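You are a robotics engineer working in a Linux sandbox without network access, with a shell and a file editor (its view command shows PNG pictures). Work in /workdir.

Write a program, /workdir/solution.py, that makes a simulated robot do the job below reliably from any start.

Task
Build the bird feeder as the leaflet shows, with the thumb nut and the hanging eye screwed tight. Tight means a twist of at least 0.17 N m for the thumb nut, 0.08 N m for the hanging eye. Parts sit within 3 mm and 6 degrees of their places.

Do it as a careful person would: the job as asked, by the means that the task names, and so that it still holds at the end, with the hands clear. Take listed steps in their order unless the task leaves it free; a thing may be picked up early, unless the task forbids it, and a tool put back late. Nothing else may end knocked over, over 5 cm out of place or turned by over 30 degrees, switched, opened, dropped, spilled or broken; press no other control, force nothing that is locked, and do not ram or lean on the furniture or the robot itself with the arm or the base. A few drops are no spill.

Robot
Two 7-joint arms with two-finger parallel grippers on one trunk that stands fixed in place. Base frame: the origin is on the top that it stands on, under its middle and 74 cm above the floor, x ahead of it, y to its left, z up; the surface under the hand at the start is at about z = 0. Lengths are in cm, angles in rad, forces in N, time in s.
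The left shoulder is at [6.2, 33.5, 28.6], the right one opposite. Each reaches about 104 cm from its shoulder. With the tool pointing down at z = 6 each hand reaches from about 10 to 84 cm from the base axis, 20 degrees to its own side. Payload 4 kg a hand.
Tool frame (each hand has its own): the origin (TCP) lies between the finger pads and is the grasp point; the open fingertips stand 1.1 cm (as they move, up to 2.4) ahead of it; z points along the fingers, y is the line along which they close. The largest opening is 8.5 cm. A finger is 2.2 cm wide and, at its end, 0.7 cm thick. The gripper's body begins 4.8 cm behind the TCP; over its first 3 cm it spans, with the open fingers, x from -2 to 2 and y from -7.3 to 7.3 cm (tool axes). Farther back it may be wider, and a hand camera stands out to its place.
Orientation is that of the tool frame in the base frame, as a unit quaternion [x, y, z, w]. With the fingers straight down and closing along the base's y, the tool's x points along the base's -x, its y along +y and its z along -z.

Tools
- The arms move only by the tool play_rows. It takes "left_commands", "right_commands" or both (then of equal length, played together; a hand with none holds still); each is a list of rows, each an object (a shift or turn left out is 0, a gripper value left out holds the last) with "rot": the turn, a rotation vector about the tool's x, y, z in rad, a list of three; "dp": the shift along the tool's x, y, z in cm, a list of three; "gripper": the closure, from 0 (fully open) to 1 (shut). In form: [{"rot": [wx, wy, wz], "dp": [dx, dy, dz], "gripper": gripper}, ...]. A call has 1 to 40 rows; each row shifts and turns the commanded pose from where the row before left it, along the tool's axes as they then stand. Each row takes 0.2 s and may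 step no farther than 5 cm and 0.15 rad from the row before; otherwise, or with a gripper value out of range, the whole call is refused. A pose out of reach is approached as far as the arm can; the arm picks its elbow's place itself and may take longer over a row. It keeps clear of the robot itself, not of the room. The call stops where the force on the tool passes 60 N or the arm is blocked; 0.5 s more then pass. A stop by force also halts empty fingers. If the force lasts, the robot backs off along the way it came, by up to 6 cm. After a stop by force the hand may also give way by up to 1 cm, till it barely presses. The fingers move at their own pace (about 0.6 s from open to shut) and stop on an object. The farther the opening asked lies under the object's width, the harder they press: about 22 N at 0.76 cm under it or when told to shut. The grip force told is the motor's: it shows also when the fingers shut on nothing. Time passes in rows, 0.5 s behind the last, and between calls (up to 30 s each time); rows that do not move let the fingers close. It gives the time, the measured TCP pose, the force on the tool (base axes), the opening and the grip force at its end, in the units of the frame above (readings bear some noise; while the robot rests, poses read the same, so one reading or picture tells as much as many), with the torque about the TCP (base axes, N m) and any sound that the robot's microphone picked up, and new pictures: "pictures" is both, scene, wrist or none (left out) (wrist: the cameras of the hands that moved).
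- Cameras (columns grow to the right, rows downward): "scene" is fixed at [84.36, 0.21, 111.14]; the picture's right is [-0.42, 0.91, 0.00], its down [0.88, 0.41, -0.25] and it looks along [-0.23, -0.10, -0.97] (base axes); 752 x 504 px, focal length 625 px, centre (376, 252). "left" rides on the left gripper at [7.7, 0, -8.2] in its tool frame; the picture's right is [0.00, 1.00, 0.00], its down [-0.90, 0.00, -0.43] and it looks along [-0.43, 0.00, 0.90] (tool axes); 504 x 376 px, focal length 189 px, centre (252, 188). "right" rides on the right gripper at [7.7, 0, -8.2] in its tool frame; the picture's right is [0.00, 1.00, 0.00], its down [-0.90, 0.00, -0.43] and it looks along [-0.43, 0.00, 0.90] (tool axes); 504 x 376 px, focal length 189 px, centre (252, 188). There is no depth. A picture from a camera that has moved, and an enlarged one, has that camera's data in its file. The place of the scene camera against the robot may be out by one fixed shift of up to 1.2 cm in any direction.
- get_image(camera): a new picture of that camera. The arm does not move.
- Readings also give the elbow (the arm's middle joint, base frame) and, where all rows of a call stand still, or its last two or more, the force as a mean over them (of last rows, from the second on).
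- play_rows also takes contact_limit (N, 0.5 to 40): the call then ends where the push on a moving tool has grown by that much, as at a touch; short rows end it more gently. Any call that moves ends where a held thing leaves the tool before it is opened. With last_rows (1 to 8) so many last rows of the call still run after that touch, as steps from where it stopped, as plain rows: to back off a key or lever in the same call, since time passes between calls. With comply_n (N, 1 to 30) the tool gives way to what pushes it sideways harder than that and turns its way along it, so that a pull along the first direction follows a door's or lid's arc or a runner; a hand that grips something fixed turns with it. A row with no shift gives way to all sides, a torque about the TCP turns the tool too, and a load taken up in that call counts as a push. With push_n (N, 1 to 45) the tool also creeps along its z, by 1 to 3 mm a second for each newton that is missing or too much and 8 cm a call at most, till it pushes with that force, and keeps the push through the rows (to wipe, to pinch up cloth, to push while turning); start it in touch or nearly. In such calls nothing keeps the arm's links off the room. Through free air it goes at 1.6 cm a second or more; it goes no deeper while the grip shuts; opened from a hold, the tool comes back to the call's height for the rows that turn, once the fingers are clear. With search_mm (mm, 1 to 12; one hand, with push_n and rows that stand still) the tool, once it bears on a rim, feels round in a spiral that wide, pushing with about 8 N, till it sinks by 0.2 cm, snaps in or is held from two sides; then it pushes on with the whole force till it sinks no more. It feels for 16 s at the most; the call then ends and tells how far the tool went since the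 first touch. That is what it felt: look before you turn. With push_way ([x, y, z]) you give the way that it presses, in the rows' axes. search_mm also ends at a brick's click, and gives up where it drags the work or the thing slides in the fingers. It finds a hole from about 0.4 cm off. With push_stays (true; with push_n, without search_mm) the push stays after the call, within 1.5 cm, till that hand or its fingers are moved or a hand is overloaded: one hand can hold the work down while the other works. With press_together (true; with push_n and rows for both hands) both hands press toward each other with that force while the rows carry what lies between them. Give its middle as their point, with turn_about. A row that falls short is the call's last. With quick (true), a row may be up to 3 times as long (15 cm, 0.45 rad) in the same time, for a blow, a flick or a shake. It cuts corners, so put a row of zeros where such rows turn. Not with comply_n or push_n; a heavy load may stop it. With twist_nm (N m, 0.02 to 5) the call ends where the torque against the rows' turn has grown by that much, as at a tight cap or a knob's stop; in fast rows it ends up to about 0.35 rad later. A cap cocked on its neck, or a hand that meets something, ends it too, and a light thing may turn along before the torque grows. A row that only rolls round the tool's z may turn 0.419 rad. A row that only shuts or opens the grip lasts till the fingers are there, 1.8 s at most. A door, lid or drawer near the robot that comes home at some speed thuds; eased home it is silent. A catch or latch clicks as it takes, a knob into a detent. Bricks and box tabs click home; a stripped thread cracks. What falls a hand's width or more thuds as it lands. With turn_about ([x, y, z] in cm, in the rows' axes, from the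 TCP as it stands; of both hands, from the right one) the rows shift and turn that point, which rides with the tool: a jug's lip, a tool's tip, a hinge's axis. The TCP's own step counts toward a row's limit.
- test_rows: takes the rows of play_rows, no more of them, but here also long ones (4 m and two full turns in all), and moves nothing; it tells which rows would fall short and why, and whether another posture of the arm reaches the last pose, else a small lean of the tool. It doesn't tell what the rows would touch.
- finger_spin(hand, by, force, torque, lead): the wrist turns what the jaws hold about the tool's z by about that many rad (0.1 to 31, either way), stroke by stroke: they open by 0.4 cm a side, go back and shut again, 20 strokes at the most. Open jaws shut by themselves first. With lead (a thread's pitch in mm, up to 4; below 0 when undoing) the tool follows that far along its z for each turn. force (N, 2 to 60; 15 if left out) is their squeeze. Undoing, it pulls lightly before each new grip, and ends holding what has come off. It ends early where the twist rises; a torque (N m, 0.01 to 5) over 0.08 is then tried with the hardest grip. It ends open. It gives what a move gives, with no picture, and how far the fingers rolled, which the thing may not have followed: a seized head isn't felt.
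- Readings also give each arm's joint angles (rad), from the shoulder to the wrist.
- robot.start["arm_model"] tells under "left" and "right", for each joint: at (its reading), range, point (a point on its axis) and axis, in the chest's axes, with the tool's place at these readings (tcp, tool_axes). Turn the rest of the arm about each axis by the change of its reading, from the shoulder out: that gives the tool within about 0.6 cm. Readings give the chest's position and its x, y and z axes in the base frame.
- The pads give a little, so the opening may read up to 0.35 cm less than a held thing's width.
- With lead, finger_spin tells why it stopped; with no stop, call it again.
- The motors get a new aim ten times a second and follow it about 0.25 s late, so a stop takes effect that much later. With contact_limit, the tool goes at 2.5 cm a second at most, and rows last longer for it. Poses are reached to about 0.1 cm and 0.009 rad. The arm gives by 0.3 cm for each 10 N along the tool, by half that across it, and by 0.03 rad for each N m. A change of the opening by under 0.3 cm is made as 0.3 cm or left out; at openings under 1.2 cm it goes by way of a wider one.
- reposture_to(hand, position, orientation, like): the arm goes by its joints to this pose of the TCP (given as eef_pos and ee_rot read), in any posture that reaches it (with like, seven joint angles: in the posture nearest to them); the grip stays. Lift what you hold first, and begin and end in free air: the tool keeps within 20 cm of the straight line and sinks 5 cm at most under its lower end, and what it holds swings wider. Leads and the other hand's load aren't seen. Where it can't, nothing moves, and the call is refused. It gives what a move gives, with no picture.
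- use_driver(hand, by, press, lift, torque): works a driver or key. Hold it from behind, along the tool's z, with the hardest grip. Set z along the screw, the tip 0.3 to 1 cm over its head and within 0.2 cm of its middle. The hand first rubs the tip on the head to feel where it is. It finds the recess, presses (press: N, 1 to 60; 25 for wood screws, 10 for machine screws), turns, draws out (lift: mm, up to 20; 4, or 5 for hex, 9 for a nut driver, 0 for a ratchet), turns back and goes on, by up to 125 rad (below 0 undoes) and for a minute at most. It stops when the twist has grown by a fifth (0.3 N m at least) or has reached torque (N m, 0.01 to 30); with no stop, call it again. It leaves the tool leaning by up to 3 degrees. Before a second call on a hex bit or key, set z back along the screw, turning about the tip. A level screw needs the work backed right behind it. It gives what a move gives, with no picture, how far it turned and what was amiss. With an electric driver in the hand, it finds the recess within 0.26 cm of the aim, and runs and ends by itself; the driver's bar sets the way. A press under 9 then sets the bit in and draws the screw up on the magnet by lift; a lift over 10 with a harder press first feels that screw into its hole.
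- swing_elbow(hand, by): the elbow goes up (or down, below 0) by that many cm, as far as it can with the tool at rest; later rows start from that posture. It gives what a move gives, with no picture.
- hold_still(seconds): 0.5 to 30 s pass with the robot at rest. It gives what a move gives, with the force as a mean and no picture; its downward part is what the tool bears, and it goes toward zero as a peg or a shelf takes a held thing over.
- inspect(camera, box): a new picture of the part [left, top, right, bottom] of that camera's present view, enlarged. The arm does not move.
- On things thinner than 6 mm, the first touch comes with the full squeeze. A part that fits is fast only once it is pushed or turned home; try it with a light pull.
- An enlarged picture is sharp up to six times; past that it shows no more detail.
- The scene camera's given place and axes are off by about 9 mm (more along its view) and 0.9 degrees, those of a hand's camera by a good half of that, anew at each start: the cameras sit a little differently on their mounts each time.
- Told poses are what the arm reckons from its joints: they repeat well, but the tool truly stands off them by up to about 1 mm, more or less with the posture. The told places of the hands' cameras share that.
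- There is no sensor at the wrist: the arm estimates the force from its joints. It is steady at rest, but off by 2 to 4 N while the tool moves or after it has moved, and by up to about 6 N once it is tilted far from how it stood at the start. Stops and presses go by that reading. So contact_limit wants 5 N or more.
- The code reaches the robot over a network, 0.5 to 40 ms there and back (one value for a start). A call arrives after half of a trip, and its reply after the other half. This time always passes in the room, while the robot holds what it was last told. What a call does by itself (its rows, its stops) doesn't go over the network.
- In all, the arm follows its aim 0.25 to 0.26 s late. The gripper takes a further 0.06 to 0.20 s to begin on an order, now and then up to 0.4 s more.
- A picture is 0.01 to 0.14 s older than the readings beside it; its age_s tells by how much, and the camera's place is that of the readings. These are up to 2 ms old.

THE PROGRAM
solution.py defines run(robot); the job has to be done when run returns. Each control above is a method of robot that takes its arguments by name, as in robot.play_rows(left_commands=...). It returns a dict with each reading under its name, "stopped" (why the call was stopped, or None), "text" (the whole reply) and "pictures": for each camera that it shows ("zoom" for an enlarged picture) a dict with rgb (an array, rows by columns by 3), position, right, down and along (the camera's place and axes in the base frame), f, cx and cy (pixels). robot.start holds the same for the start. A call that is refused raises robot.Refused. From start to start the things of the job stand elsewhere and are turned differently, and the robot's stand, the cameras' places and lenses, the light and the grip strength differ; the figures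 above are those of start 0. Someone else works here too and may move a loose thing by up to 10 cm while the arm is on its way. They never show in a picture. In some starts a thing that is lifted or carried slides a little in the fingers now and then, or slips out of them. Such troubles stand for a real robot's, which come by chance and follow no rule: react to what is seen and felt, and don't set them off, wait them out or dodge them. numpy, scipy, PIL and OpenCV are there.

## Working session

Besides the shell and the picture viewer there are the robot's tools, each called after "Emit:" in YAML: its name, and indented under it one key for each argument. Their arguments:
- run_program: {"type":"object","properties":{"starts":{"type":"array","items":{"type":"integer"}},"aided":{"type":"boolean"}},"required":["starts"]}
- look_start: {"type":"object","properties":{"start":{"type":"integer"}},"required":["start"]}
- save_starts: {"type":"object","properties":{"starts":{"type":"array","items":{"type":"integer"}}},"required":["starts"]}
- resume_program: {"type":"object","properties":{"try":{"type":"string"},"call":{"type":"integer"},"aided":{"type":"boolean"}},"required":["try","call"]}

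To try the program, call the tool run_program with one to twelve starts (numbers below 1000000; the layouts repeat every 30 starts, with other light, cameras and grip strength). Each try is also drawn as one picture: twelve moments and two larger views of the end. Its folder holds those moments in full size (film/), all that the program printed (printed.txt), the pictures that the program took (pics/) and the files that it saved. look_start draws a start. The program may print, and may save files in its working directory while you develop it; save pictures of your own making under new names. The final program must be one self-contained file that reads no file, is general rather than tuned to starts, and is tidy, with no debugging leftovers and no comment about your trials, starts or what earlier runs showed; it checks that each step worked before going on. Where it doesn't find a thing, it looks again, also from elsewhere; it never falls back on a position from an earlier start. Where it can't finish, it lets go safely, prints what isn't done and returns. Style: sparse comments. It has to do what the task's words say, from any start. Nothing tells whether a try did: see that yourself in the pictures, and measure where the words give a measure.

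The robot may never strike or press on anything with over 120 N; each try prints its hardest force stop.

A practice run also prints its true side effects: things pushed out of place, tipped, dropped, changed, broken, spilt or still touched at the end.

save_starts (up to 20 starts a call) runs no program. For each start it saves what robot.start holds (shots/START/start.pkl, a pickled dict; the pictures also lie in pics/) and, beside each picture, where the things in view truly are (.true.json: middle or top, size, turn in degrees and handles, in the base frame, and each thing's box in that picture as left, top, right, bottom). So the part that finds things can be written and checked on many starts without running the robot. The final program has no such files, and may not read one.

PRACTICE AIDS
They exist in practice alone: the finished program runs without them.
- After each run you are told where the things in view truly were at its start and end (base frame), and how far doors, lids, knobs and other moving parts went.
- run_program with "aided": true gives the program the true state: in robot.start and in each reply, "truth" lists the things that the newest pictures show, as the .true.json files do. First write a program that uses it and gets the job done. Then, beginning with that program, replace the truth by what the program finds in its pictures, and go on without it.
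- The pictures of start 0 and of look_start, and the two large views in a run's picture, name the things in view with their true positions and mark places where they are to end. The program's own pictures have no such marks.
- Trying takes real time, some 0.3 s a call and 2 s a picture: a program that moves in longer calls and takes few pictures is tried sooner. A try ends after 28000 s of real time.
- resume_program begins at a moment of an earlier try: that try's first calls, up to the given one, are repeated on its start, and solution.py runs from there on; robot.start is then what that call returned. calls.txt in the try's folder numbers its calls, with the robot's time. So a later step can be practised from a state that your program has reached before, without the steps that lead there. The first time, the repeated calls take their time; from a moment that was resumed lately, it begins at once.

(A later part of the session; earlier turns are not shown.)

```bash
cd /workdir; cat dev/g_look.py dev/f_see.py
```

```text
# ---------------------------------------------------------------- looking

def zoom_box(view, points, margin):
    """The part of a picture that holds the points."""
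    pixels = np.clip(view.project(points), 0, view.size)
    pad = margin * view.scale(points.mean(0))
    low, high = pixels.min(0) - pad, pixels.max(0) + pad
    half = view.size * np.clip(((high - low) / view.size).max(), 1 / 6, 1) / 2
    middle = np.clip((low + high) / 2, half, view.size - half)
    return [int(round(v)) for v in (*(middle - half), *(middle + half))]


def table_colour(view):
    """The commonest pale colour in front of the robot."""
    points = view.on_level(np.dstack(np.meshgrid(*(np.arange(0, n, 3) for n in view.size))), 0)
    near = (np.abs(points[..., 0] - 45) < 35) & (np.abs(points[..., 1]) < 60) & ~view.covered([], 0)[::3, ::3]
    colours = view.smooth[::3, ::3][near if near.sum() > 500 else ...].reshape(-1, 3) + 4
    hues = np.log(colours[:, [0, 2]] / colours[:, 1:2])
    pale = (colours[:, 1] > 0.8 * np.percentile(colours[:, 1], 85)) & (colours.max(1) < 256) & (np.abs(hues) < 0.4).all(1)
    colours, hues = colours[pale], hues[pale]
    if len(colours) < 50:
        return view.white
    counts = np.histogram2d(*hues.T, bins=80, range=[(-0.4, 0.4)] * 2)[0]
    peak = (np.array(np.unravel_index(cv2.GaussianBlur(counts, (0, 0), 1).argmax(), counts.shape)) + 0.5) / 100 - 0.4
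    return np.median(colours[np.linalg.norm(hues - peak, axis=1) < 0.025], 0) - 4


class Camera:
    """Finds things and keeps track of them."""

    def __init__(self, rig, name):
        self.rig, self.name = rig, name
        self.wide = View(rig.state["pictures"][name])
        self.error, self.white, self.calibrated = Pose(), table_colour(self.wide), False

    def picture(self, points, margin):
        if points is None:
            return self.rig.call("get_image", camera=self.name)["pictures"][self.name]
        return self.rig.call("inspect", camera=self.name, box=zoom_box(self.wide, points, margin))["pictures"]["zoom"]

    def close_up(self, kind, pose, margin):
        """The nut is enlarged less, so that its knurl passes for a smooth rim."""
        return self.view(pose @ SKINS[kind], max(margin, 3.0) if kind == "nut" else margin)

    def beside(self, thing):
        rig = self.rig
        riders = [Thing(r.kind, thing.pose @ rig.lost["base"].inverse() @ r.pose) for r in rig.riders if thing.kind == "base"]
        return riders + [other for other in rig.things if other is not thing and norm(other.centre - thing.centre) < 40]

    def doubt_at(self, point):
        return 0.003 * norm(point - self.wide.frame.p) if self.calibrated else 0.025 * norm(point - self.wide.frame.p)

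    def fit_standing(self, thing, doubt, views=None, sink=0.08, lean=None):
        """Fits a thing that rests on a level surface."""
        views = views or [self.close_up(thing.kind, thing.pose, 0.4 + 2 * doubt)]
        lean = lean or (0.003 if thing.level else 0.03)
        spin = 1e-4 if thing.kind in ROUND and thing.level else min(0.25, 0.01 + doubt / BOUNDS[thing.kind][1] / 1.5)
        return fit_shape(views, thing.kind, thing.pose, [doubt, doubt, sink, lean, lean, spin], others=self.beside(thing))

    def guesses(self, view, kind, point, reach):
        """How a thing, or one that looks much like it, may lie round a point: scores and things, the best first."""
        found = []
        for kind in ("cone", "nut") if TINT_OF[kind] == "yellow" else (kind,):
            for score, pose in Matcher(view, kind, point, reach, alike(self.rig.things, kind)).best(rests(kind)):
                found.append((score - 0.05 * (pose.tilt > 0.1 and kind != "eye"), Thing(kind, pose)))
        return sorted(found, key=lambda entry: -entry[0])

    def refine(self, view, thing):
        """Puts a guessed pose right; tells how well the thing's edges show."""
        loose = {} if self.calibrated else {"sink": 1.0, "lean": 0.015}
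        centre = thing.centre
        if thing.kind == "base":
            thing.pose = self.fit_standing(thing, 0.3, [view], **loose).pose
            thing.pose = best_turn(view, thing)
        fit = self.fit_standing(thing, 0.25, [view], **loose)
        if not thing.level and fit.support < 0.8:
            leaning = self.fit_standing(thing, 0.3, [view], 0.3, 0.2)
            fit = leaning if leaning.support > fit.support + 0.1 else fit
        if thing.level:
            middle = fit.pose @ BOUNDS[thing.kind][0]
            fit.pose = fit.pose.shifted(view.on_level(view.project(middle), centre[2]) - middle)
            up = rot_x(PI * (thing.pose.tilt > 1))
            R = rot_z(0 if thing.kind in ROUND else fit.pose.yaw) @ up
            fit.pose = Pose(fit.pose @ BOUNDS[thing.kind][0] - R @ BOUNDS[thing.kind][0], R)
        thing.pose, thing.doubt = fit.pose if thing.level else standing(thing, fit.pose), self.doubt_at(thing.centre)
        return fit.support * (fit.count > 40)

    def confirm(self, guess):
        """Looks closely at a guess; gives the thing that is there, if any."""
        view, best = self.close_up(guess.kind, guess.pose, 2.5), (1.15, None)
        guesses = self.guesses(view, guess.kind, guess.centre, 1.5)
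        for score, rough in guesses[:5]:
            if score < max(0.3, guesses[0][0] - 0.15) or best[0] > score + 0.88:
                break
            for floor in self.rig.floors(rough):
                there = view.on_level(view.project(rough.centre), rough.centre[2] + floor)
                thing = Thing(rough.kind, rough.pose.shifted(there - rough.centre))
                support = self.refine(view, thing)
                LOG('confirm', self.name, thing.kind, round(score, 2), round(support, 2), thing.pose.p.round(1), round(thing.pose.tilt / DEG), self.rig.plausible(thing))
                if support < 0.4:
                    break
                merit, thing = (score + support, thing) if self.rig.plausible(thing) else (score + support - 0.15, None)
                if support > 0.6 and merit > best[0]:
                    best = merit, thing
        return best[1]

    def find(self, view, kind, spots, least):
        """Tries spots, the likeliest first; tells whether anything was found."""
        guesses = [self.guesses(view, kind, point, reach)[0] for point, reach in spots]
        count = len(self.rig.things)
        LOG('spots', kind, [(round(s, 2), *g.centre[:2].round()) for s, g in guesses if s > 0.3])
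        guesses = [(score, guess) for score, guess in guesses if score > least and on_table(view, guess, self.rig.things)]
        for _, guess in sorted(guesses, key=lambda entry: -entry[0])[:6]:
            thing = kind in self.rig.missing() and self.confirm(guess)
            if thing and thing.kind in self.rig.missing():
                self.rig.add(thing)
        return len(self.rig.things) > count

    def search(self, view, kinds=tuple(COUNTS)):
        """Adds the missing things that a view shows."""
        rig = self.rig
        for kind in kinds:
            tried = []
            while kind in rig.missing() and kind != "leaflet":
                spots = [(point, reach) for point, reach in blobs(view, kind, rig.things) if all(norm(point - old) > 0.7 for old in tried)]
                tried += [point for point, _ in spots]
                if not self.find(view, kind, spots, 0.42):
                    break
            if kind == "leaflet" and kind in rig.missing():
                pose, score = find_leaflet(view, rig.things)
                LOG('leaflet', round(score, 2))
                if score > 0.36:
                    rig.add(Thing(kind, pose, 0.5 + self.doubt_at(pose.p)))
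        for kind in set(kinds) & set(rig.missing()) - set(FIXTURES):
            points = np.array([holder.pose @ vec(0, y, 3) for holder in rig.of_kind("holder") for y in HOLDER_SOCKETS]).reshape(-1, 3)
            points = points[view.shows(points, 5)]
            self.find(view, kind, [(point, 3.5) for point in points[view.unhidden(points, [])]], 0.27)

    def review(self, view, things):
        """Forgets those things that a view shows to be gone, and puts the others right."""
        for thing in things:
            points = (thing.pose @ SKINS[thing.kind])[::5]
            if np.mean(view.shows(points, 5) & view.unhidden(points, [t for t in self.beside(thing) if not t.fitted])) < 0.7:
                continue
            doubt = max(0.2, thing.doubt, self.doubt_at(thing.centre))
            fit = self.fit_standing(thing, doubt, [view])
            if fit.support < 0.55:
                fit = self.fit_standing(thing, doubt)
            if fit.count > 25 and (fit.support < 0.42 or norm(fit.pose.p - thing.pose.p) > 0.3 + 2 * doubt):
                LOG('gone', self.name, thing.kind, round(fit.support, 2), np.round(fit.pose.p - thing.pose.p, 2))
                self.rig.forget(thing)
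            elif fit.support > 0.6 and self.doubt_at(thing.centre) < thing.doubt:
                self.rig.move(thing, standing(thing, fit.pose), self.doubt_at(thing.centre))


class SceneCamera(Camera):
    def __init__(self, rig):
        super().__init__(rig, "scene")

    def view(self, points=None, margin=0.4):
        """A new picture, enlarged round the points if there are any."""
        balls = [ball for arm in self.rig.arms.values() for ball in arm.screen(True)]
        return View(self.picture(points, margin), self.error, self.white, None, balls)

    def calibrate(self, base):
        """Finds where the camera stands, from the base whose place the hands have measured."""
        self.white = table_colour(self.view())
        view = self.close_up("base", base.pose, 6.0)
        seen = Matcher(view, "base", base.centre, 6.0, []).best([base.pose])[0][1]
        views = [self.close_up("base", seen, 1.5), self.view(seen @ DISH, 1.5)]
        for doubt in (1.0, 0.3):
            fit = fit_shape(views, "base", seen, doubt * vec(0.5, 0.5, 1.0, 0.015, 0.015, 0.03))
            seen = fit.pose
        LOG('scene', round(fit.support, 2), np.round(seen.p - base.pose.p, 2))
        if fit.support < 0.5:
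            raise Failed("the scene camera does not show the base clearly")
        self.wide.frame = base.pose @ seen.inverse() @ self.wide.told
        self.error, self.calibrated = self.wide.told.inverse() @ self.wide.frame, True


class HandCamera(Camera):
    def __init__(self, arm):
        super().__init__(arm.rig, arm.name)
        self.arm, self.mount = arm, arm.pose.inverse() @ self.wide.told

    def view(self, points=None, margin=0.4):
        """A new picture, enlarged round the points if there are any."""
        arm = self.arm
        self.wide.frame = arm.pose @ self.mount @ self.error
        picture = self.picture(points, margin)
        pads, rest = hand_solids(arm.gap)
        if arm.held:
            arm.held.pose = arm.pose @ arm.hold
        return View(picture, self.error, self.white, (arm.pose, pads + rest[:7]), arm.screen(False) + arm.other.screen(True))

    def fit_held(self, view=None):
        """Fits the thing between the fingers, as near as may be to where it sat before."""
        arm, others = self.arm, self.beside(self.arm.held)
        view = view or self.close_up(arm.held.kind, arm.pose @ arm.hold, 0.9)

        def fit(doubt):
            spread = doubt * vec(0.25, 0.06, 0.25, 0.015, 0.08, 0.02)
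            return fit_shape([view], arm.held.kind, arm.pose @ arm.hold, spread, arm.pose.R, others, arm.pose @ vec(0, 0, 1.2), doubt > 0.5)

        best = fit(0.1)
        sight = unit(best.pose.p - view.frame.p)
        for doubt in (1.0, 2.5):
            if best.support < 0.75:
                loose = fit(doubt)
                if loose.support > best.support + 0.08 + 0.3 * min(abs((loose.pose.p - best.pose.p) @ sight), 0.5):
                    best = loose
        return best

    def calibrate(self, thing):
        """Finds how the camera sits on its mount, from views of one thing all round."""
        arm = self.arm
        top = max((thing.pose @ SKINS[thing.kind])[:, 2].max(), 8)
        sightings, seen = [], Thing(thing.kind, thing.pose)

        def look(doubt):
            views = [self.view(seen.pose @ SKINS[seen.kind], 2.5 * doubt)]
            if seen.kind == "base":
                views.insert(0, self.view(seen.pose @ DISH, 2.5 * doubt))
            return views[0], fit_shape(views, seen.kind, seen.pose, [doubt, doubt, 0.5, 0.012, 0.012, 0.05], others=self.beside(thing))

        def sight():
            if not sightings:
                fit = look(0.7 + thing.doubt)[1]
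                seen.pose = fit.pose if fit.support > 0.45 else seen.pose
            view, fit = look(0.7)
            if fit.support < 0.45:
                return
            sightings.append((view.told, view.frame, fit))
            self.error, seen.pose, _ = lens_error_from(sightings, seen.pose) if len(sightings) > 1 else (self.error, fit.pose, 0)

        inward = unit((arm.chain.shoulder - thing.centre) * vec(1, 1, 0))
        spots = [vec(*thing.centre[:2], top + rise) + nearer * inward for rise, nearer in ((5, 0), (10, 0), (10, 6))]
        rolls = ([Leg(Pose(spot, tool_axes(arm.pose.yaw + start + way * k)), arm.gap) for k in (0, 2, 4)]
                 for spot in spots for start in (0, 0.8, -0.8, 1.6, -1.6, 2.4, -2.4, PI) for way in (1, -1))
        roll = next((legs for legs in rolls if len(arm.postures_for(legs)[0]) and arm.way_clear(legs[0].pose, legs)), None)
        if not roll:
            raise Blocked(f"the {arm.name} hand cannot look down on the {thing.kind}")
        arm.travel(roll)
        self.white = table_colour(self.view())
        for leg in roll:
            arm.go([leg.pose])
            sight()
        for back in (0, 1.2, 2.4):
            yaw = roll[2].pose.yaw - back * np.sign(wrap(roll[1].pose.yaw - roll[0].pose.yaw))
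            leg = Leg(Pose(roll[0].pose.p + (2 * UP if top > 10 else -3 * UP) + 2 * heading(yaw), tool_axes(yaw, 30 * DEG)), arm.gap)
            if len(sightings) < 5 and arm.can_follow(arm.q, arm.pose, [leg])[0][0] and arm.way_clear(arm.pose, [leg]):
                arm.go([leg.pose])
                sight()
        groups = (group for n in (5, 4, 3) for group in itertools.combinations(sightings, n))
        results = (lens_error_from(group, seen.pose) for group in groups)
        self.error, seen.pose, misfit = next((result for result in results if result[2] < 1.0), (Pose(), None, None))
        if misfit is None:
            raise Failed(f"the views of the {thing.kind} do not agree")
        self.rig.move(thing, standing(thing, seen.pose))
        self.calibrated = True
        LOG('cal', self.name, thing.kind, len(sightings), round(misfit, 2), np.round(self.error.p, 2), show(thing.pose), self.rig.state['time'])


def standing(thing, pose):
    """A fitted pose made plain: level at the thing's height if it stands, in its rest if it lies on the table."""
    if thing.level:
        return Pose(vec(*pose.p[:2], thing.pose.p[2]), rot_z(0 if thing.kind in ROUND else pose.yaw - thing.pose.yaw) @ thing.pose.R)
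< truncated lines 268-279 >
...gles = np.arange(0, 360, 2) * DEG
    rim = np.arange(12) * PI / 6
    around = angles[:, None] + 0.5 / 2.95 * np.cos(rim)
    points = ring.pose @ np.stack([2.97 * np.cos(around), 2.97 * np.sin(around), 1.6 + 0.5 * np.sin(rim) + 0 * around], -1)
    facing = ((points - ring.centre) * unit(view.frame.p - points)).sum(-1) > 0.8
    r, g, b = np.moveaxis(view.sample(view.smooth, view.project(points)), -1, 0)
    brass = np.clip((r - b) / (r + g + b + 20) * 5 - 0.2, 0, 1) * (r > 0.95 * g) * facing * view.shows(points)
    score = brass.mean(1).reshape(4, -1).sum(0)
    mean = np.sum(score ** 4 * np.exp(4j * angles[:45]))
    LOG('port', round(np.angle(mean) / 4 / DEG, 1), round(score.max(), 2))
    return Pose(R=rot_z(np.angle(mean) / 4 if score.max() > 0.3 else 0))


# ---------------------------------------------------------------- fitting shapes to pictures

def grown(mask, pixels):
    return cv2.dilate(mask, cv2.getStructuringElement(cv2.MORPH_ELLIPSE, (2 * pixels + 1,) * 2))


class View:
    """A picture with its camera; error corrects the camera's told place, white is the table's colour in it."""

    def __init__(self, picture, error=None, white=(190, 180, 165), hand=None, balls=()):
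        self.rgb = np.asarray(picture["rgb"])
        axes = np.column_stack([picture["right"], picture["down"], picture["along"]])
        self.told = Pose(picture["position"], Rotation.from_matrix(axes).as_matrix())
        self.frame = self.told @ (error or Pose())
        self.f, self.middle = float(picture["f"]), vec(picture["cx"], picture["cy"]) - 0.5
        self.size = vec(*self.rgb.shape[1::-1])
        self.white, self.hand, self.balls, self.tints = np.array(white, np.float32), hand, balls, {}
        self.smooth = cv2.GaussianBlur(self.rgb.astype(np.float32), (0, 0), 0.8)

    def tint(self, name):
        """How well each pixel has a colour, from 0 to 1."""
        if name not in self.tints:
            r, g, b = np.moveaxis(np.log((self.smooth + 4) / (self.white + 4)), 2, 0)
            hue, reach, least = TINTS[name]
            off = np.abs(wrap(np.arctan2(b - g, r - g) / DEG - hue, 360))
            fitting = np.clip(2.5 - 2 * off / reach, 0, 1) * np.clip(np.hypot(r - g, b - g) / least - 0.5, 0, 1)
            self.tints[name] = fitting.astype(np.float32)
        return self.tints[name]

    def project(self, points):
        c = self.frame.local(points)
        return self.f * c[..., :2] / np.maximum(c[..., 2:], 1e-3) + self.middle

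    def rays(self, pixels):
        flat = (np.asarray(pixels, float) - self.middle) / self.f
        return np.concatenate([flat, np.ones_like(flat[..., :1])], -1) @ self.frame.R.T

    def on_level(self, pixels, z):
        rays = self.rays(pixels)
        return self.frame.p + rays * (z - self.frame.p[2]) / np.minimum(rays[..., 2:], -1e-3)

    def scale(self, point):
        """Pixels to the centimetre at a point."""
        return self.f / max(self.frame.local(point)[2], 1.0)

    def shows(self, points, border=2):
        pixels = self.project(points)
        return (pixels > border).all(-1) & (pixels < self.size - 1 - border).all(-1) & (self.frame.local(points)[..., 2] > 1)

    def sample(self, image, pixels):
        pixels = np.asarray(pixels, np.float32)
        return cv2.remap(image, pixels[..., 0], pixels[..., 1], cv2.INTER_LINEAR, borderMode=cv2.BORDER_REPLICATE)

    def unhidden(self, points, things):
        """Which points have a free line to the camera."""
        to_eye = self.frame.p - points
        length = np.linalg.norm(to_eye, axis=1)
        free, gone = np.ones(len(points), bool), np.full(len(points), 0.08)
        for centre, radius in self.balls:
            share = np.clip(((centre - points) * to_eye).sum(1) / length ** 2, 0, 1)
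            free &= np.linalg.norm(points + share[:, None] * to_eye - centre, axis=1) > radius
        if self.hand and length.max(initial=0) > 18:
            free &= (length < 18) | (self.sample(self.hand_mask, self.project(points)[None])[0] == 0)
        live = np.flatnonzero(free)
        things = [thing for thing in things if thing.kind != "tube"]
        while len(live):
            here = points[live] + to_eye[live] * (gone[live] / length[live])[:, None]
            within = 1.5 + gone[live].min() / 4
            distance = np.min([np.full(len(live), within)] + [thing.distance(here, within) for thing in things], 0)
            if self.hand:
                distance = np.minimum(distance, distance_to(self.hand[1], self.hand[0].local(here), within + 0.1) - 0.06)
            free[live[distance < -0.015]] = False
            gone[live] += np.maximum(distance, 0.07 + 0.05 * gone[live])
            live = live[free[live] & (gone[live] < length[live] - 2)]
        return free

    def patch(self, centre, radius, scale):
        """The view turned straight at a point, with so many pixels to the centimetre there."""
        along, size = unit(centre - self.frame.p), 2 * round(radius * scale) + 1
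        right = unit(np.cross(self.frame.R[:, 1], along))
        patch = View({"rgb": np.zeros((size, size, 3), np.uint8), "position": self.frame.p, "right": right,
                      "down": np.cross(along, right), "along": along, "f": scale * norm(centre - self.frame.p),
                      "cx": size / 2, "cy": size / 2}, None, self.white, self.hand, self.balls)
        points = self.frame.p + 100 * patch.rays(np.dstack(np.meshgrid(np.arange(size), np.arange(size))))
        source = cv2.GaussianBlur(self.rgb.astype(np.float32), (0, 0), max(0.5, 0.7 * self.scale(centre) / scale))
        patch.smooth = np.where(self.shows(points, 0)[..., None], self.sample(source, self.project(points)), self.white)
        patch.rgb = patch.smooth.astype(np.uint8)
        return patch

    def silhouette(self, facets):
        mask = np.zeros(self.rgb.shape[:2], np.uint8)
        corners = self.project(facets[(self.frame.local(facets)[..., 2] > 1).all(1)])
        for quad in np.rint(8 * corners[(corners.max(1) > 0).all(1) & (corners.min(1) < self.size).all(1)]).astype(np.int32):
            cv2.fillConvexPoly(mask, quad, 1, shift=3)
        return mask

    def hand_mask(self):
        facets = np.vstack([self.hand[0] @ solid.facets() for solid in self.hand[1]])
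        return grown(self.silhouette(facets), min(math.ceil(0.012 * self.f), 15))

    def covered(self, things, margin):
        """The pixels that known things or the robot take up."""
        mask = self.silhouette(np.vstack([thing.pose @ FACETS[thing.kind] for thing in things] + [np.zeros((0, 4, 3))]))
        if self.hand:
            mask |= self.hand_mask
        for centre, radius in self.balls:
            if self.frame.local(centre)[2] > radius:
                cv2.circle(mask, np.rint(self.project(centre)).astype(int), round(radius * self.scale(centre)), 1, -1)
        return grown(mask, margin) > 0

    def edge_profiles(self, pixels, normals, reach, kind, painted):
        """The slope of colour along each outward normal, from -reach to reach, and how like the thing's edge it is."""
        steps = np.arange(-reach - 0.5, reach + 1)[None, :, None] * normals[:, None]
        along = normals[:, None, ::-1] * vec(1, -1)
        colours = sum(self.sample(self.smooth, pixels[:, None] + steps + k * along) for k in (-2.0, 0.0, 2.0)) / 3
        slope = np.linalg.norm(np.diff(colours, axis=1), axis=2)
        clear = slope / (slope + 0.3 * np.sqrt(20 + colours.mean(2)[:, 1:] + colours.mean(2)[:, :-1]))
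        if kind not in ("tube", "eye"):
            tint = self.sample(self.tint(TINT_OF[kind]), pixels[:, None] + steps[:, 1:] - 3 * normals[:, None])
            clear *= 1 - 0.65 * painted[:, None] * (1 - tint)
        return slope, clear


def seen_edges(view, thing, others, count):
    """Edge points of a thing that a view shows, in the thing's frame, their directions, and which are painted."""
    eye, spacing = thing.pose.local(view.frame.p), max(4 / view.scale(thing.centre), 0.06)
    found = [solid.edges(eye, spacing) for solid in SOLIDS[thing.kind]]
    points, ways, outs = (np.concatenate(part) for part in zip(*found))
    painted = np.repeat([solid.painted for solid in SOLIDS[thing.kind]], [len(edges[0]) for edges in found])
    ways *= np.where((np.cross(ways, points - eye) * outs).sum(1, keepdims=True) < 0, -1, 1)
    keep = np.flatnonzero(view.shows(thing.pose @ points, 4))
    keep = keep[np.linspace(0, len(keep) - 1, min(len(keep), 2 * count)).astype(int)]
    keep = keep[view.unhidden(thing.pose @ points[keep], [thing] + others)]
    return points[keep], ways[keep], painted[keep]


def edge_motion(view, points, ways, centre):
    """Pixels and normals of edge points, and their motion across the edge with a shift and a turn about centre."""
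    pixels = view.project(points)
    along = unit(view.project(points + 0.01 * ways) - pixels)
    normals = along[:, ::-1] * vec(1, -1)
    c = view.frame.local(points)
    slope = view.f / c[:, 2:] * np.column_stack([normals, -(normals * c[:, :2]).sum(1) / c[:, 2]]) @ view.frame.R.T
    return pixels, normals, np.hstack([slope, np.cross(points - centre, slope)])


def strongest_edges(view, pixels, normals, width, kind, painted):
    """The offset of the likeliest edge from each pixel, and how clear it is (0 to 1)."""
    reach = math.ceil(2.5 * width) + 1
    slope, clear = view.edge_profiles(pixels, normals, reach, kind, painted)
    offsets = np.arange(-reach + 1, reach)
    left, middle, right = slope[:, :-2], slope[:, 1:-1], slope[:, 2:]
    clear = clear[:, 1:-1] * (middle >= left) * (middle > right)
    best = np.argmax(clear ** 2 * np.exp(-0.5 * (offsets / width) ** 2), 1)
    rows = np.arange(len(best))
    a, b, c = left[rows, best], middle[rows, best], right[rows, best]
    return offsets[best] + np.clip(0.5 * (a - c) / np.minimum(a - 2 * b + c, -1e-6), -0.5, 0.5), clear[rows, best]


@dataclass
class Fit:
    pose: Pose
    support: float = 0.0
    count: int = 0
    centre: np.ndarray = None
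    information: np.ndarray = field(default_factory=lambda: np.zeros((6, 6)))


def fit_shape(views, kind, pose, spread, axes=np.eye(3), others=(), centre=None, search=True, count=350):
    """Fits a thing to the edges in pictures. spread: its doubt in shift and turn along axes, about centre."""
    centre = pose @ BOUNDS[kind][0] if centre is None else centre
    basis = np.kron(np.eye(2), axes) * spread
    others = [thing for thing in others if thing.kind != "trunk"]
    x = np.zeros(6)

    def posed(x):
        twist = basis @ x
        return pose.turned(twist[3:], centre).shifted(twist[:3])

    def in_views(x, edges):
        now, pivot = posed(x), centre + (basis @ x)[:3]
        for view, (points, ways, painted) in zip(views, edges):
            if len(points):
                pixels, normals, motion = edge_motion(view, now @ points, ways @ now.R.T, pivot)
                yield view, pixels, normals, painted, motion @ basis

    random = np.random.default_rng(0)
    for size in (1.0, 0.3) if search else ():
        edges = [seen_edges(view, Thing(kind, posed(x)), others, count // 2) for view in views]
        profiles = []
        for view, pixels, normals, painted, motion in in_views(x, edges):
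            typical = np.median(np.linalg.norm(motion, axis=1)) * size
            reach = int(np.clip(3.5 * typical, 5, 120))
            clear = view.edge_profiles(pixels, normals, reach, kind, painted)[1]
            profiles.append((clear.astype(np.float32), motion, reach, typical))
        if not profiles:
            return Fit(pose)
        mean, scatter = np.zeros(6), np.eye(6) * size ** 2
        for blur in (0.14, 0.1, 0.07, 0.04):
            trials = np.vstack([mean, random.multivariate_normal(mean, scatter * 1.5, 1500)])
            score = -0.002 * ((x + trials) ** 2).sum(1)
            for clear, motion, reach, typical in profiles:
                soft = cv2.dilate(clear, np.ones((1, 1 + 2 * int(blur * typical)), np.uint8))
                soft = cv2.GaussianBlur(soft, (0, 1), max(0.6, blur * typical / 2))
                index = np.clip(np.rint(trials @ motion.T).astype(int) + reach, 0, 2 * reach)
                score += soft[np.arange(len(soft)), index].sum(1) / sum(len(p[0]) for p in profiles)
            elite = trials[np.argsort(-score)[:25]]
            mean, scatter = elite[:3].mean(0), np.cov(elite.T) + np.eye(6) * (blur * size / 3) ** 2
        x = x + mean
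    for width, fresh in ((4, True), (2.5, False), (1.5, True), (1.2, False)):
        if fresh:
            edges = [seen_edges(view, Thing(kind, posed(x)), others, count) for view in views]
        found = []
        for view, pixels, normals, painted, motion in in_views(x, edges):
            coarse = max(1.0, view.scale(centre) * (0.055 if kind == "nut" else 0.028))
            offsets, clear = strongest_edges(view, pixels, normals, width * coarse, kind, painted)
            found.append((offsets / coarse, clear, motion / coarse))
        if not found:
            return Fit(pose)
        offsets, clear, motion = (np.concatenate(part) for part in zip(*found))
        step = np.zeros(6)
        for _ in range(6):
            weight = 0.3 * clear ** 2 / (1 + ((offsets - motion @ step) / (0.6 * width)) ** 2) ** 2
            normal = motion.T @ (motion * weight[:, None])
            step = np.linalg.solve(normal + np.eye(6), motion.T @ (weight * offsets) - x)
        x = x + step
    support = np.mean(np.clip(clear / 0.55, 0, 1) ** 2 * (np.abs(offsets - motion @ step) < 1.3))
    back = np.linalg.inv(basis)
    return Fit(posed(x), float(support), len(offsets), centre + (basis @ x)[:3], back.T @ normal @ back)


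def lens_error_from(sightings, pose):
    """The camera's offset on its mount that makes the fits of one fixed thing agree. sightings: (told camera, fit)."""
    arm_noise = np.diag([0.04] * 3 + [0.0008] * 3) ** 2
    terms = []
    for told, used, fit in sightings:
        lever = np.eye(6)
        lever[:3, 3:] = np.cross(fit.centre - told.p, np.eye(3))
        doubt = np.linalg.inv(fit.information + 1e-6 * np.eye(6)) + lever @ arm_noise @ lever.T
        terms.append((told, used.inverse(), fit, np.linalg.inv(np.linalg.cholesky(doubt))))

    def unpack(x):
        return Pose(x[:3], turn(x[3:6])), Pose(pose.p + x[6:9], turn(x[9:]) @ pose.R)

    def misfit(x):
        error, true = unpack(x)
        out = [x[:3] / 0.5, x[3:6] / 0.012, [true.p[2] / 0.1], true.R[:2, 2] / 0.002]
        for told, back, fit, weights in terms:
            moved = told @ error @ back
            seen = moved @ fit.pose
            pivot = fit.pose.local(fit.centre)
            out.append(weights @ np.concatenate([seen @ pivot - true @ pivot, rotvec_of(seen.R @ true.R.T)]))
        return np.concatenate(out)

    result = least_squares(misfit, np.zeros(12), loss="soft_l1", f_scale=2.0, x_scale=([0.1] * 3 + [0.002] * 3) * 2)
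    return *unpack(result.x), float(np.sqrt(np.mean(result.fun ** 2)))
```

```bash
cd /workdir; cat dev/h_plan.py
```

```text
# ---------------------------------------------------------------- choosing grips

RISE = 7.0
LEANS = (0, 20, -20, 30, -30, 40, -40, 50, -50, 60, -60)


@dataclass(eq=False)
class Grip:
    """A way to hold a thing: the tool's pose in the thing's frame. A final one can bring it into its seat."""
    tool: Pose
    width: float
    cost: float
    final: bool


def grips(height, width, depth, leans, spins=(0,), cost=0.0):
    """Final grips that pinch a thing's axis at a height, that deep between the fingertips; leans and spins in degrees."""
    found = []
    for (rank, lean), spin in itertools.product(enumerate(leans), spins):
        R = tool_axes(spin * DEG, lean * DEG)
        found.append(Grip(Pose(height * UP - (fingertip(width) - depth) * R[:, 2], R), width, cost + 0.25 * rank, True))
    return found


GRIPS = {
    "perch": grips(4.0, 5.0, 1.2, (22, 32, 14, 42), (90,)) + grips(4.0, 1.2, 1.0, (32, 42), cost=4.0),
    "cone": grips(2.9, 1.8, 0.9, (36, 43)),
    "ring": grips(3.35, 5.9, 1.1, (36, 41), (0, 15, 30, 45, 60, 75)),
    "tube": grips(3.8, 5.0, 1.3, (36, 43)),
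    "roof": grips(3.8, 2.36, 1.0, (0,)) + grips(4.2, 2.36, 0.85, (15, -15), cost=0.5),
    "nut": grips(1.0, 2.5, 0.7, (0,)),
    "eye": grips(2.56, 0.56, 0.9, (0,)),
}
# Where a thing can be pinched: a point, an axis, the width, and whether it is round about that axis or flat across it.
PINCHES = {
    "perch": [((0, 0, 4), 0, 5.0, False), ((1.9, 0, 4), 0, 1.2, True), ((-1.9, 0, 4), 0, 1.2, True), ((0, 0, 1.8), 0, 1.38, False)],
    "cone": [((0, 0, 2.5), 2, 1.8, True), ((0, 0, 0.2), 2, 4.1, True)],
    "ring": [((0, 0, 1.6), 2, 5.9, True), ((0, 2.7, 1.6), 2, 3.18, False)],
    "tube": [((0, 0, 2.9), 2, 5.0, True), ((0, 2.3, 2.7), 2, 5.47, False)],
    "roof": [((0, 0, 4.0), 2, 2.36, True)],
    "nut": [((0, 0, 1.1), 2, 2.5, True), ((0, 0, 0.55), 2, 2.5, True), ((0, 0, 0.75), 2, 1.5, False)],
    "eye": [((0, 0, 0.8), 2, 2.0, True), ((0, 0, 2.56), 0, 2.7, False), ((0, 0, 2.9), 1, 0.56, False)],
}
# A part that is let go with so much tilt, in degrees, drops flat on its foot.
TIPS = {"cone": (20, 33), "ring": (20,), "tube": (12,), "nut": (20,)}


@functools.cache
def makeshift_grips(kind, up):
    """Grips with the jaws level, as deep as the ground allows, for a thing that has that side up."""
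    found, up = [], unit(up)
    floor = (SKINS[kind] @ up).min()
    for rank, (point, axis, width, circular) in enumerate(PINCHES[kind]):
        axis, shut, skin = np.eye(3)[axis], hand_skin(width), hand_skin(width + 0.15)
        if not circular and abs(axis @ up) > 0.3:
            continue
        side = unit(np.cross(up, axis) + vec(0, 1e-6, 0))
        frame = np.column_stack([np.cross(side, up), side, up] if circular else [side, np.cross(up, side), up])
        for yaw, lean, (across, depth) in itertools.product((0, PI), LEANS, ((0, 1.2), (0.65, 0.5), (-0.3, 0.5))):
            R = frame @ tool_axes(yaw, lean * DEG)
            tool = Pose(point - R @ vec(across * np.sign(lean), 0, fingertip(width) - depth), R)
            rise = max(0.0, floor + 0.1 - (tool @ shut @ up).min())
            for tool in (tool.shifted((rise + more) * up) for more in (0, 0.2, 0.4)):
                x, _, z = tool.local(point)
                if abs(x) < 0.85 and fingertip(width) - z > 0.25 and distance_to(SOLIDS[kind], tool @ skin, 0.1).min() > 0.02:
                    cost = 0.3 * rank + abs(lean) / 80 + max(0, 0.9 + z - fingertip(width))
                    found.append(Grip(tool, width, cost, False))
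                    break
    return found


def symmetries(kind):
    """The turns of an upright thing that leave it the same."""
    count = 2 if kind in ("perch", "eye") else 4 if kind == "ring" else 24
    return [Pose(R=rot_z(2 * PI * k / count)) for k in range(count)]


def rest_of(thing):
    """Which of its rests a thing is in; the upright one is 0, and any other pose comes last."""
    rests = RESTS[thing.kind]
    return next((k for k, tilt in enumerate(rests) if abs(tilt * DEG - thing.pose.tilt) < 0.2), len(rests))


@functools.cache
def layings(kind, grip):
    """The best rest in which a thing can be left from a grip, and its poses as it is let go."""
    skin = hand_skin(grip.width)
    for rank, tilt in enumerate(RESTS[kind]):
        for tip in (0,) + TIPS.get(kind, ()) * (rank == 0):
            poses = [resting(kind, tilt + tip, 0) @ Pose(R=rot_z(k * PI / 2)) for k in range(4 if tilt + tip else 1)]
            poses += [resting(kind, 180 - tip, 0) @ Pose(R=rot_z(k * PI)) for k in (0, 1) if kind in ("ring", "tube") and not rank]
            tools = [(pose, pose @ grip.tool) for pose in poses[::1 if kind in ROUND else 2]]
            drops = [(pose, 0.07 - (tool @ skin)[:, 2].min()) for pose, tool in tools
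                     if tool.R[2, 2] < (-0.45 if kind in TIPS else -0.3) and abs(tool.R[2, 1]) < 0.1]
            poses = [pose.shifted(max(drop, 0) * UP) for pose, drop in drops if drop < (0.4 if rank else 0)]
            if poses:
                return rank, poses
    poses = [Pose(R=tool_axes(0, lean * DEG)) @ grip.tool.inverse() for lean in (0, 20, -20, 40, -40)]
    points = np.vstack([SKINS[kind], grip.tool @ skin])
    poses = [pose.shifted(-vec(*(pose @ BOUNDS[kind][0])[:2], (pose @ points)[:, 2].min())) for pose in poses]
    return len(RESTS[kind]), [min(poses, key=lambda pose: (pose @ BOUNDS[kind][0])[2])]


def settled(kind, pose):
    """How a thing lies once it has been let go."""
    if kind in ("ring", "tube") and pose.tilt > 2.5:
        return Pose((pose @ (2 * BOUNDS[kind][0])) * vec(1, 1, 0))
    return Pose(pose.p * vec(1, 1, 0)) if kind in TIPS and 0.05 < pose.tilt < 0.7 else pose


@dataclass
class Visit:
    """A way down to where a thing is taken or left. place: the thing's pose there."""
    arm: Arm
    thing: Thing
    legs: list
    place: Pose
    cost: float
    grip: Grip = None
    seat: Seat = None
    aside: bool = False

    @property
    def tool(self):
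        return self.legs[1].pose


def ease(arm, tool):
    """A rough cost of a pose for an arm; infinite where it is plainly out of reach."""
    line = tool.p - arm.chain.wrist * tool.R[:, 2] - arm.chain.shoulder
    span = norm(line)
    if tool.R[2, 2] > -0.3 or abs(tool.R[2, 1]) > 0.3 or not 26 < span < arm.chain.upper + arm.chain.fore - 0.8:
        return math.inf
    return ((span - 52) / 20) ** 2 + 0.1 * abs(wrap(tool.yaw - arm.pose.yaw)) + 2 * max(0, unit(line) @ tool.R[:, 2] - 0.2)


def good_visits(visits, enough):
    """The first few visits that can be made, the likeliest first."""
    for visit in sorted((v for v in visits if v.cost < math.inf), key=lambda v: v.cost):
        arm, legs = visit.arm, visit.legs
        if any(other is arm and tool.apart(visit.tool) < 5 for other, tool in arm.rig.barred):
            continue
        if enough and arm.tool_clear([visit.tool], legs[1]) and len(arm.chain.postures(visit.tool)[0]):
            costs = arm.postures_for(legs)[1]
            if len(costs) and arm.way_clear(legs[0].pose, legs):
                visit.cost += costs.min() + (0 if arm.tool_clear([visit.tool], replace(legs[1], room=1.0)) else 0.6)
                enough -= 1
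                yield visit


def best_visit(visits, enough):
    return min(good_visits(visits, enough), key=lambda visit: visit.cost, default=None)


def on_rod(rig, thing):
    return norm((thing.centre - rig.base.pose.p)[:2]) < 2.6


def half_turn(tool, thing):
    return [Leg(tool @ Pose(R=rot_z(roll)), 4.0, 0.2, spare=(thing,)) for roll in (PI / 2, PI, PI + 0.3)]


def ways_to_take(arm, thing, grip):
    rise = max(RISE, ROD_TOP + 4 - thing.centre[2]) if on_rod(arm.rig, thing) else RISE
    spun = thing.pose.tilt < 0.3 if grip.final else thing.level and thing.kind in ROUND
    for symmetry in symmetries(thing.kind if grip.final else "nut") if spun else [Pose()]:
        tool = thing.pose @ symmetry @ grip.tool
        cost = grip.cost + ease(arm, tool)
        for margin, room, extra in ((1.0, 0.3, 0.0), (0.5, 0.3, 1.0), (0.4, 0.05, 4.0)) if cost < math.inf else ():
            gap = min(grip.width + 2 * margin, OPEN)
            legs = [Leg(tool.shifted(rise * UP), gap, 1.0), Leg(tool, gap, room, spare=(thing,), table=0.06),
                    Leg(tool, grip.width, room / 3, spare=(thing,), table=0.06)] + half_turn(tool, thing) * thing.fitted
            yield Visit(arm, thing, legs, thing.pose, cost + extra, grip)


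def visit_to_take(arm, thing, grip, enough=3):
    return best_visit(ways_to_take(arm, thing, grip), enough)


def visit_to_seat(arm, thing, hold, width, seats, enough=3):
    base, visits = arm.rig.base, []
    for seat in seats:
        for symmetry in symmetries("nut" if seat.kind == "eye" else seat.kind):
            place = base.pose @ seat.pose @ symmetry
            tool = place @ hold.inverse()
            rise = RISE if seat.kind == "perch" else ROD_TOP + RISE - place.p[2]
            legs = [Leg(tool.shifted(rise * UP), width, 1.0, hold @ SKINS[seat.kind], (thing,)),
                    Leg(tool, width + 1.0, 0.2, spare=(thing,)),
                    Leg(tool @ Pose((0, 0, -6)), width + 1.0, 0.2, spare=(thing,))]
            if seat.kind in SCREWED:
                legs[2:] = half_turn(tool, thing)
            visits.append(Visit(arm, thing, legs, place, (ease(arm, tool) + ease(arm, legs[0].pose)) / 2, seat=seat))
    return best_visit(visits, enough)


def visits_to_lay(arm, thing, hold, width, places):
    for place in places:
        tool = place @ hold.inverse()
        legs = [Leg(tool.shifted(RISE * UP), width, 1.0, hold @ SKINS[thing.kind], (thing,)),
                Leg(tool, min(width + 2.0, OPEN), 1.0, spare=(thing,), table=-0.15)]
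        yield Visit(arm, thing, legs, place, ease(arm, tool))


def table_points(rig, margin, step):
    """A grid over the part of the table where things have been seen."""
    hull = cv2.convexHull(np.array(rig.ground or [(25, -40), (25, 40), (65, 40), (65, -40)], np.float32))
    grid = itertools.product(np.arange(-30, 100, step), np.arange(-90, 90, step))
    return np.array([(x, y, 1.5) for x, y in grid if cv2.pointPolygonTest(hull, (x, y), True) > -margin]).reshape(-1, 3)


def free_spots(rig, thing):
    """Open places on the table, with the room round each."""
    spots = table_points(rig, -1.5, 3.0)
    room = np.min([other.distance(spots, 20) - other.doubt for other in rig.things if other is not thing], 0)
    room -= np.linalg.norm(SKINS[thing.kind][:, :2], axis=1).max()
    return [(spot * vec(1, 1, 0), min(r, 9.0)) for spot, r in zip(spots, room) if r > 2.5]


def good_spots(rig, thing, arm, takers, count):
    """A few roomy places, well apart, that are handy for an arm and for one of those that take over."""
    def remoteness(spot, a):
        return ((norm((spot - a.chain.shoulder)[:2]) - 47) / 16) ** 2

    chosen = []
    for spot, _ in sorted(free_spots(rig, thing), key=lambda s: remoteness(s[0], arm) + min(remoteness(s[0], a) for a in takers) - s[1] / 2.5):
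        if len(chosen) < count and all(norm(spot - other) > 7 for other in chosen):
            chosen.append(spot)
    return chosen


def places_at(kind, grip, spot):
    return [Pose(spot, rot_z(yaw)) @ pose for yaw in np.arange(18) * PI / 9 for pose in layings(kind, grip)[1]]


def takings(rig, thing, below, enough):
    """Visits to take a thing in makeshift grips that can leave it in a rest under below; the better rests first."""
    visits = []
    for grip in makeshift_grips(thing.kind, tuple(thing.pose.R[2].round(2) + 0.0)):
        rank = layings(thing.kind, grip)[0]
        for arm in rig.workers() if rank < below else ():
            visits += [replace(v, cost=v.cost + 10 * rank + (arm is not rig.active)) for v in ways_to_take(arm, thing, grip)]
    tried = []
    for visit in sorted(visits, key=lambda visit: visit.cost):
        if len(tried) < enough and all(other.arm is not visit.arm or other.tool.apart(visit.tool) > 4 for other in tried):
            if best_visit([visit], 1):
                tried.append(visit)
                yield visit


class Planner:
    """Finds which hand takes which thing for a step, and where the thing is set down between."""

    def __init__(self, rig, seats):
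        self.rig, self.seats, self.kind = rig, seats, seats[0].kind
        self.endings = {}

    def ending(self, arm, grip, thing):
        """The cost of seating the thing from a grip, or None."""
        if (arm, grip) not in self.endings:
            visit = visit_to_seat(arm, thing, grip.tool.inverse(), grip.width, self.seats, 2)
            self.endings[arm, grip] = visit.cost if visit else None
        return self.endings[arm, grip]

    def direct(self, thing, enough=3):
        """Takings from which the thing goes straight to its seat."""
        found = []
        for arm in self.rig.workers() if thing.pose.tilt < 0.3 else ():
            fitting = (grip for grip in GRIPS[self.kind] if self.ending(arm, grip, thing) is not None)
            visits = filter(None, (visit_to_take(arm, thing, grip, enough) for grip in fitting))
            for visit in itertools.islice(visits, enough):
                visit.cost += self.endings[arm, visit.grip]
                found.append(visit)
        return found

    def relay(self, arm, thing, hold, grip, effort=10):
        """A visit that sets a thing down where it is a step nearer to its seat."""
        finishers = [a for a in self.rig.workers() if any(self.ending(a, g, thing) is not None for g in GRIPS[self.kind])]
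        for spot in good_spots(self.rig, thing, arm, finishers, effort) if finishers else ():
            visits = visits_to_lay(arm, thing, hold, grip.width, places_at(self.kind, grip, spot))
            for visit in good_visits(visits, 1 + effort // 2):
                with self.rig.supposing(thing, settled(self.kind, visit.place)):
                    if self.direct(thing, 1) or self.onward(thing, rest_of(thing), 2):
                        return visit
        return None

    def onward(self, thing, below, effort=10):
        """A taking from which the thing can be set down in a rest under below, a step nearer to its seat."""
        visits = takings(self.rig, thing, min(below, len(RESTS[self.kind])), effort)
        return next((v for v in visits if self.relay(v.arm, thing, v.grip.tool.inverse(), v.grip, effort)), None)

    def shifting(self, thing):
        """Any taking, to leave the thing in the open however it falls."""
        return next((replace(visit, aside=True) for visit in takings(self.rig, thing, math.inf, 1)), None)

    def clearing(self, thing):
        """A taking of a part that stands in the way of another."""
        others = [other for other in self.rig.loose() if other.kind not in FIXTURES and 0 < norm(other.centre - thing.centre) < 20]
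        others.sort(key=lambda other: norm(other.centre - thing.centre))
        for group in [[other] for other in others] + [others]:
            with contextlib.ExitStack() as stack:
                for other in group:
                    stack.enter_context(self.rig.supposing(other, Pose(-100 * UP)))
                helps = self.shifting(thing)
            visit = helps and next(filter(None, map(self.shifting, group)), None)
            if visit:
                return visit
        return None

    def choose(self, things):
        """The best visit to take one of the things, the most awkward first, or else what is in their way."""
        for caution in (1.0, 0.4):
            with self.rig.supposing():
                self.rig.caution, self.endings = caution, {}
                visits = [min(found, key=lambda v: v.cost + (v.arm is not self.rig.active)) for found in map(self.direct, things) if found]
                if visits:
                    return max(visits, key=lambda visit: visit.cost - 2 * (visit.arm is not self.rig.active))
                ways = (lambda thing: self.onward(thing, rest_of(thing) + 1),) + (self.shifting, self.clearing) * (caution < 1)
                visit = next(filter(None, (way(thing) for way in ways for thing in things)), None)
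                if visit:
                    return visit
        self.rig.barred.clear()
        raise Failed(f"no way to take the {self.kind} is free")
```

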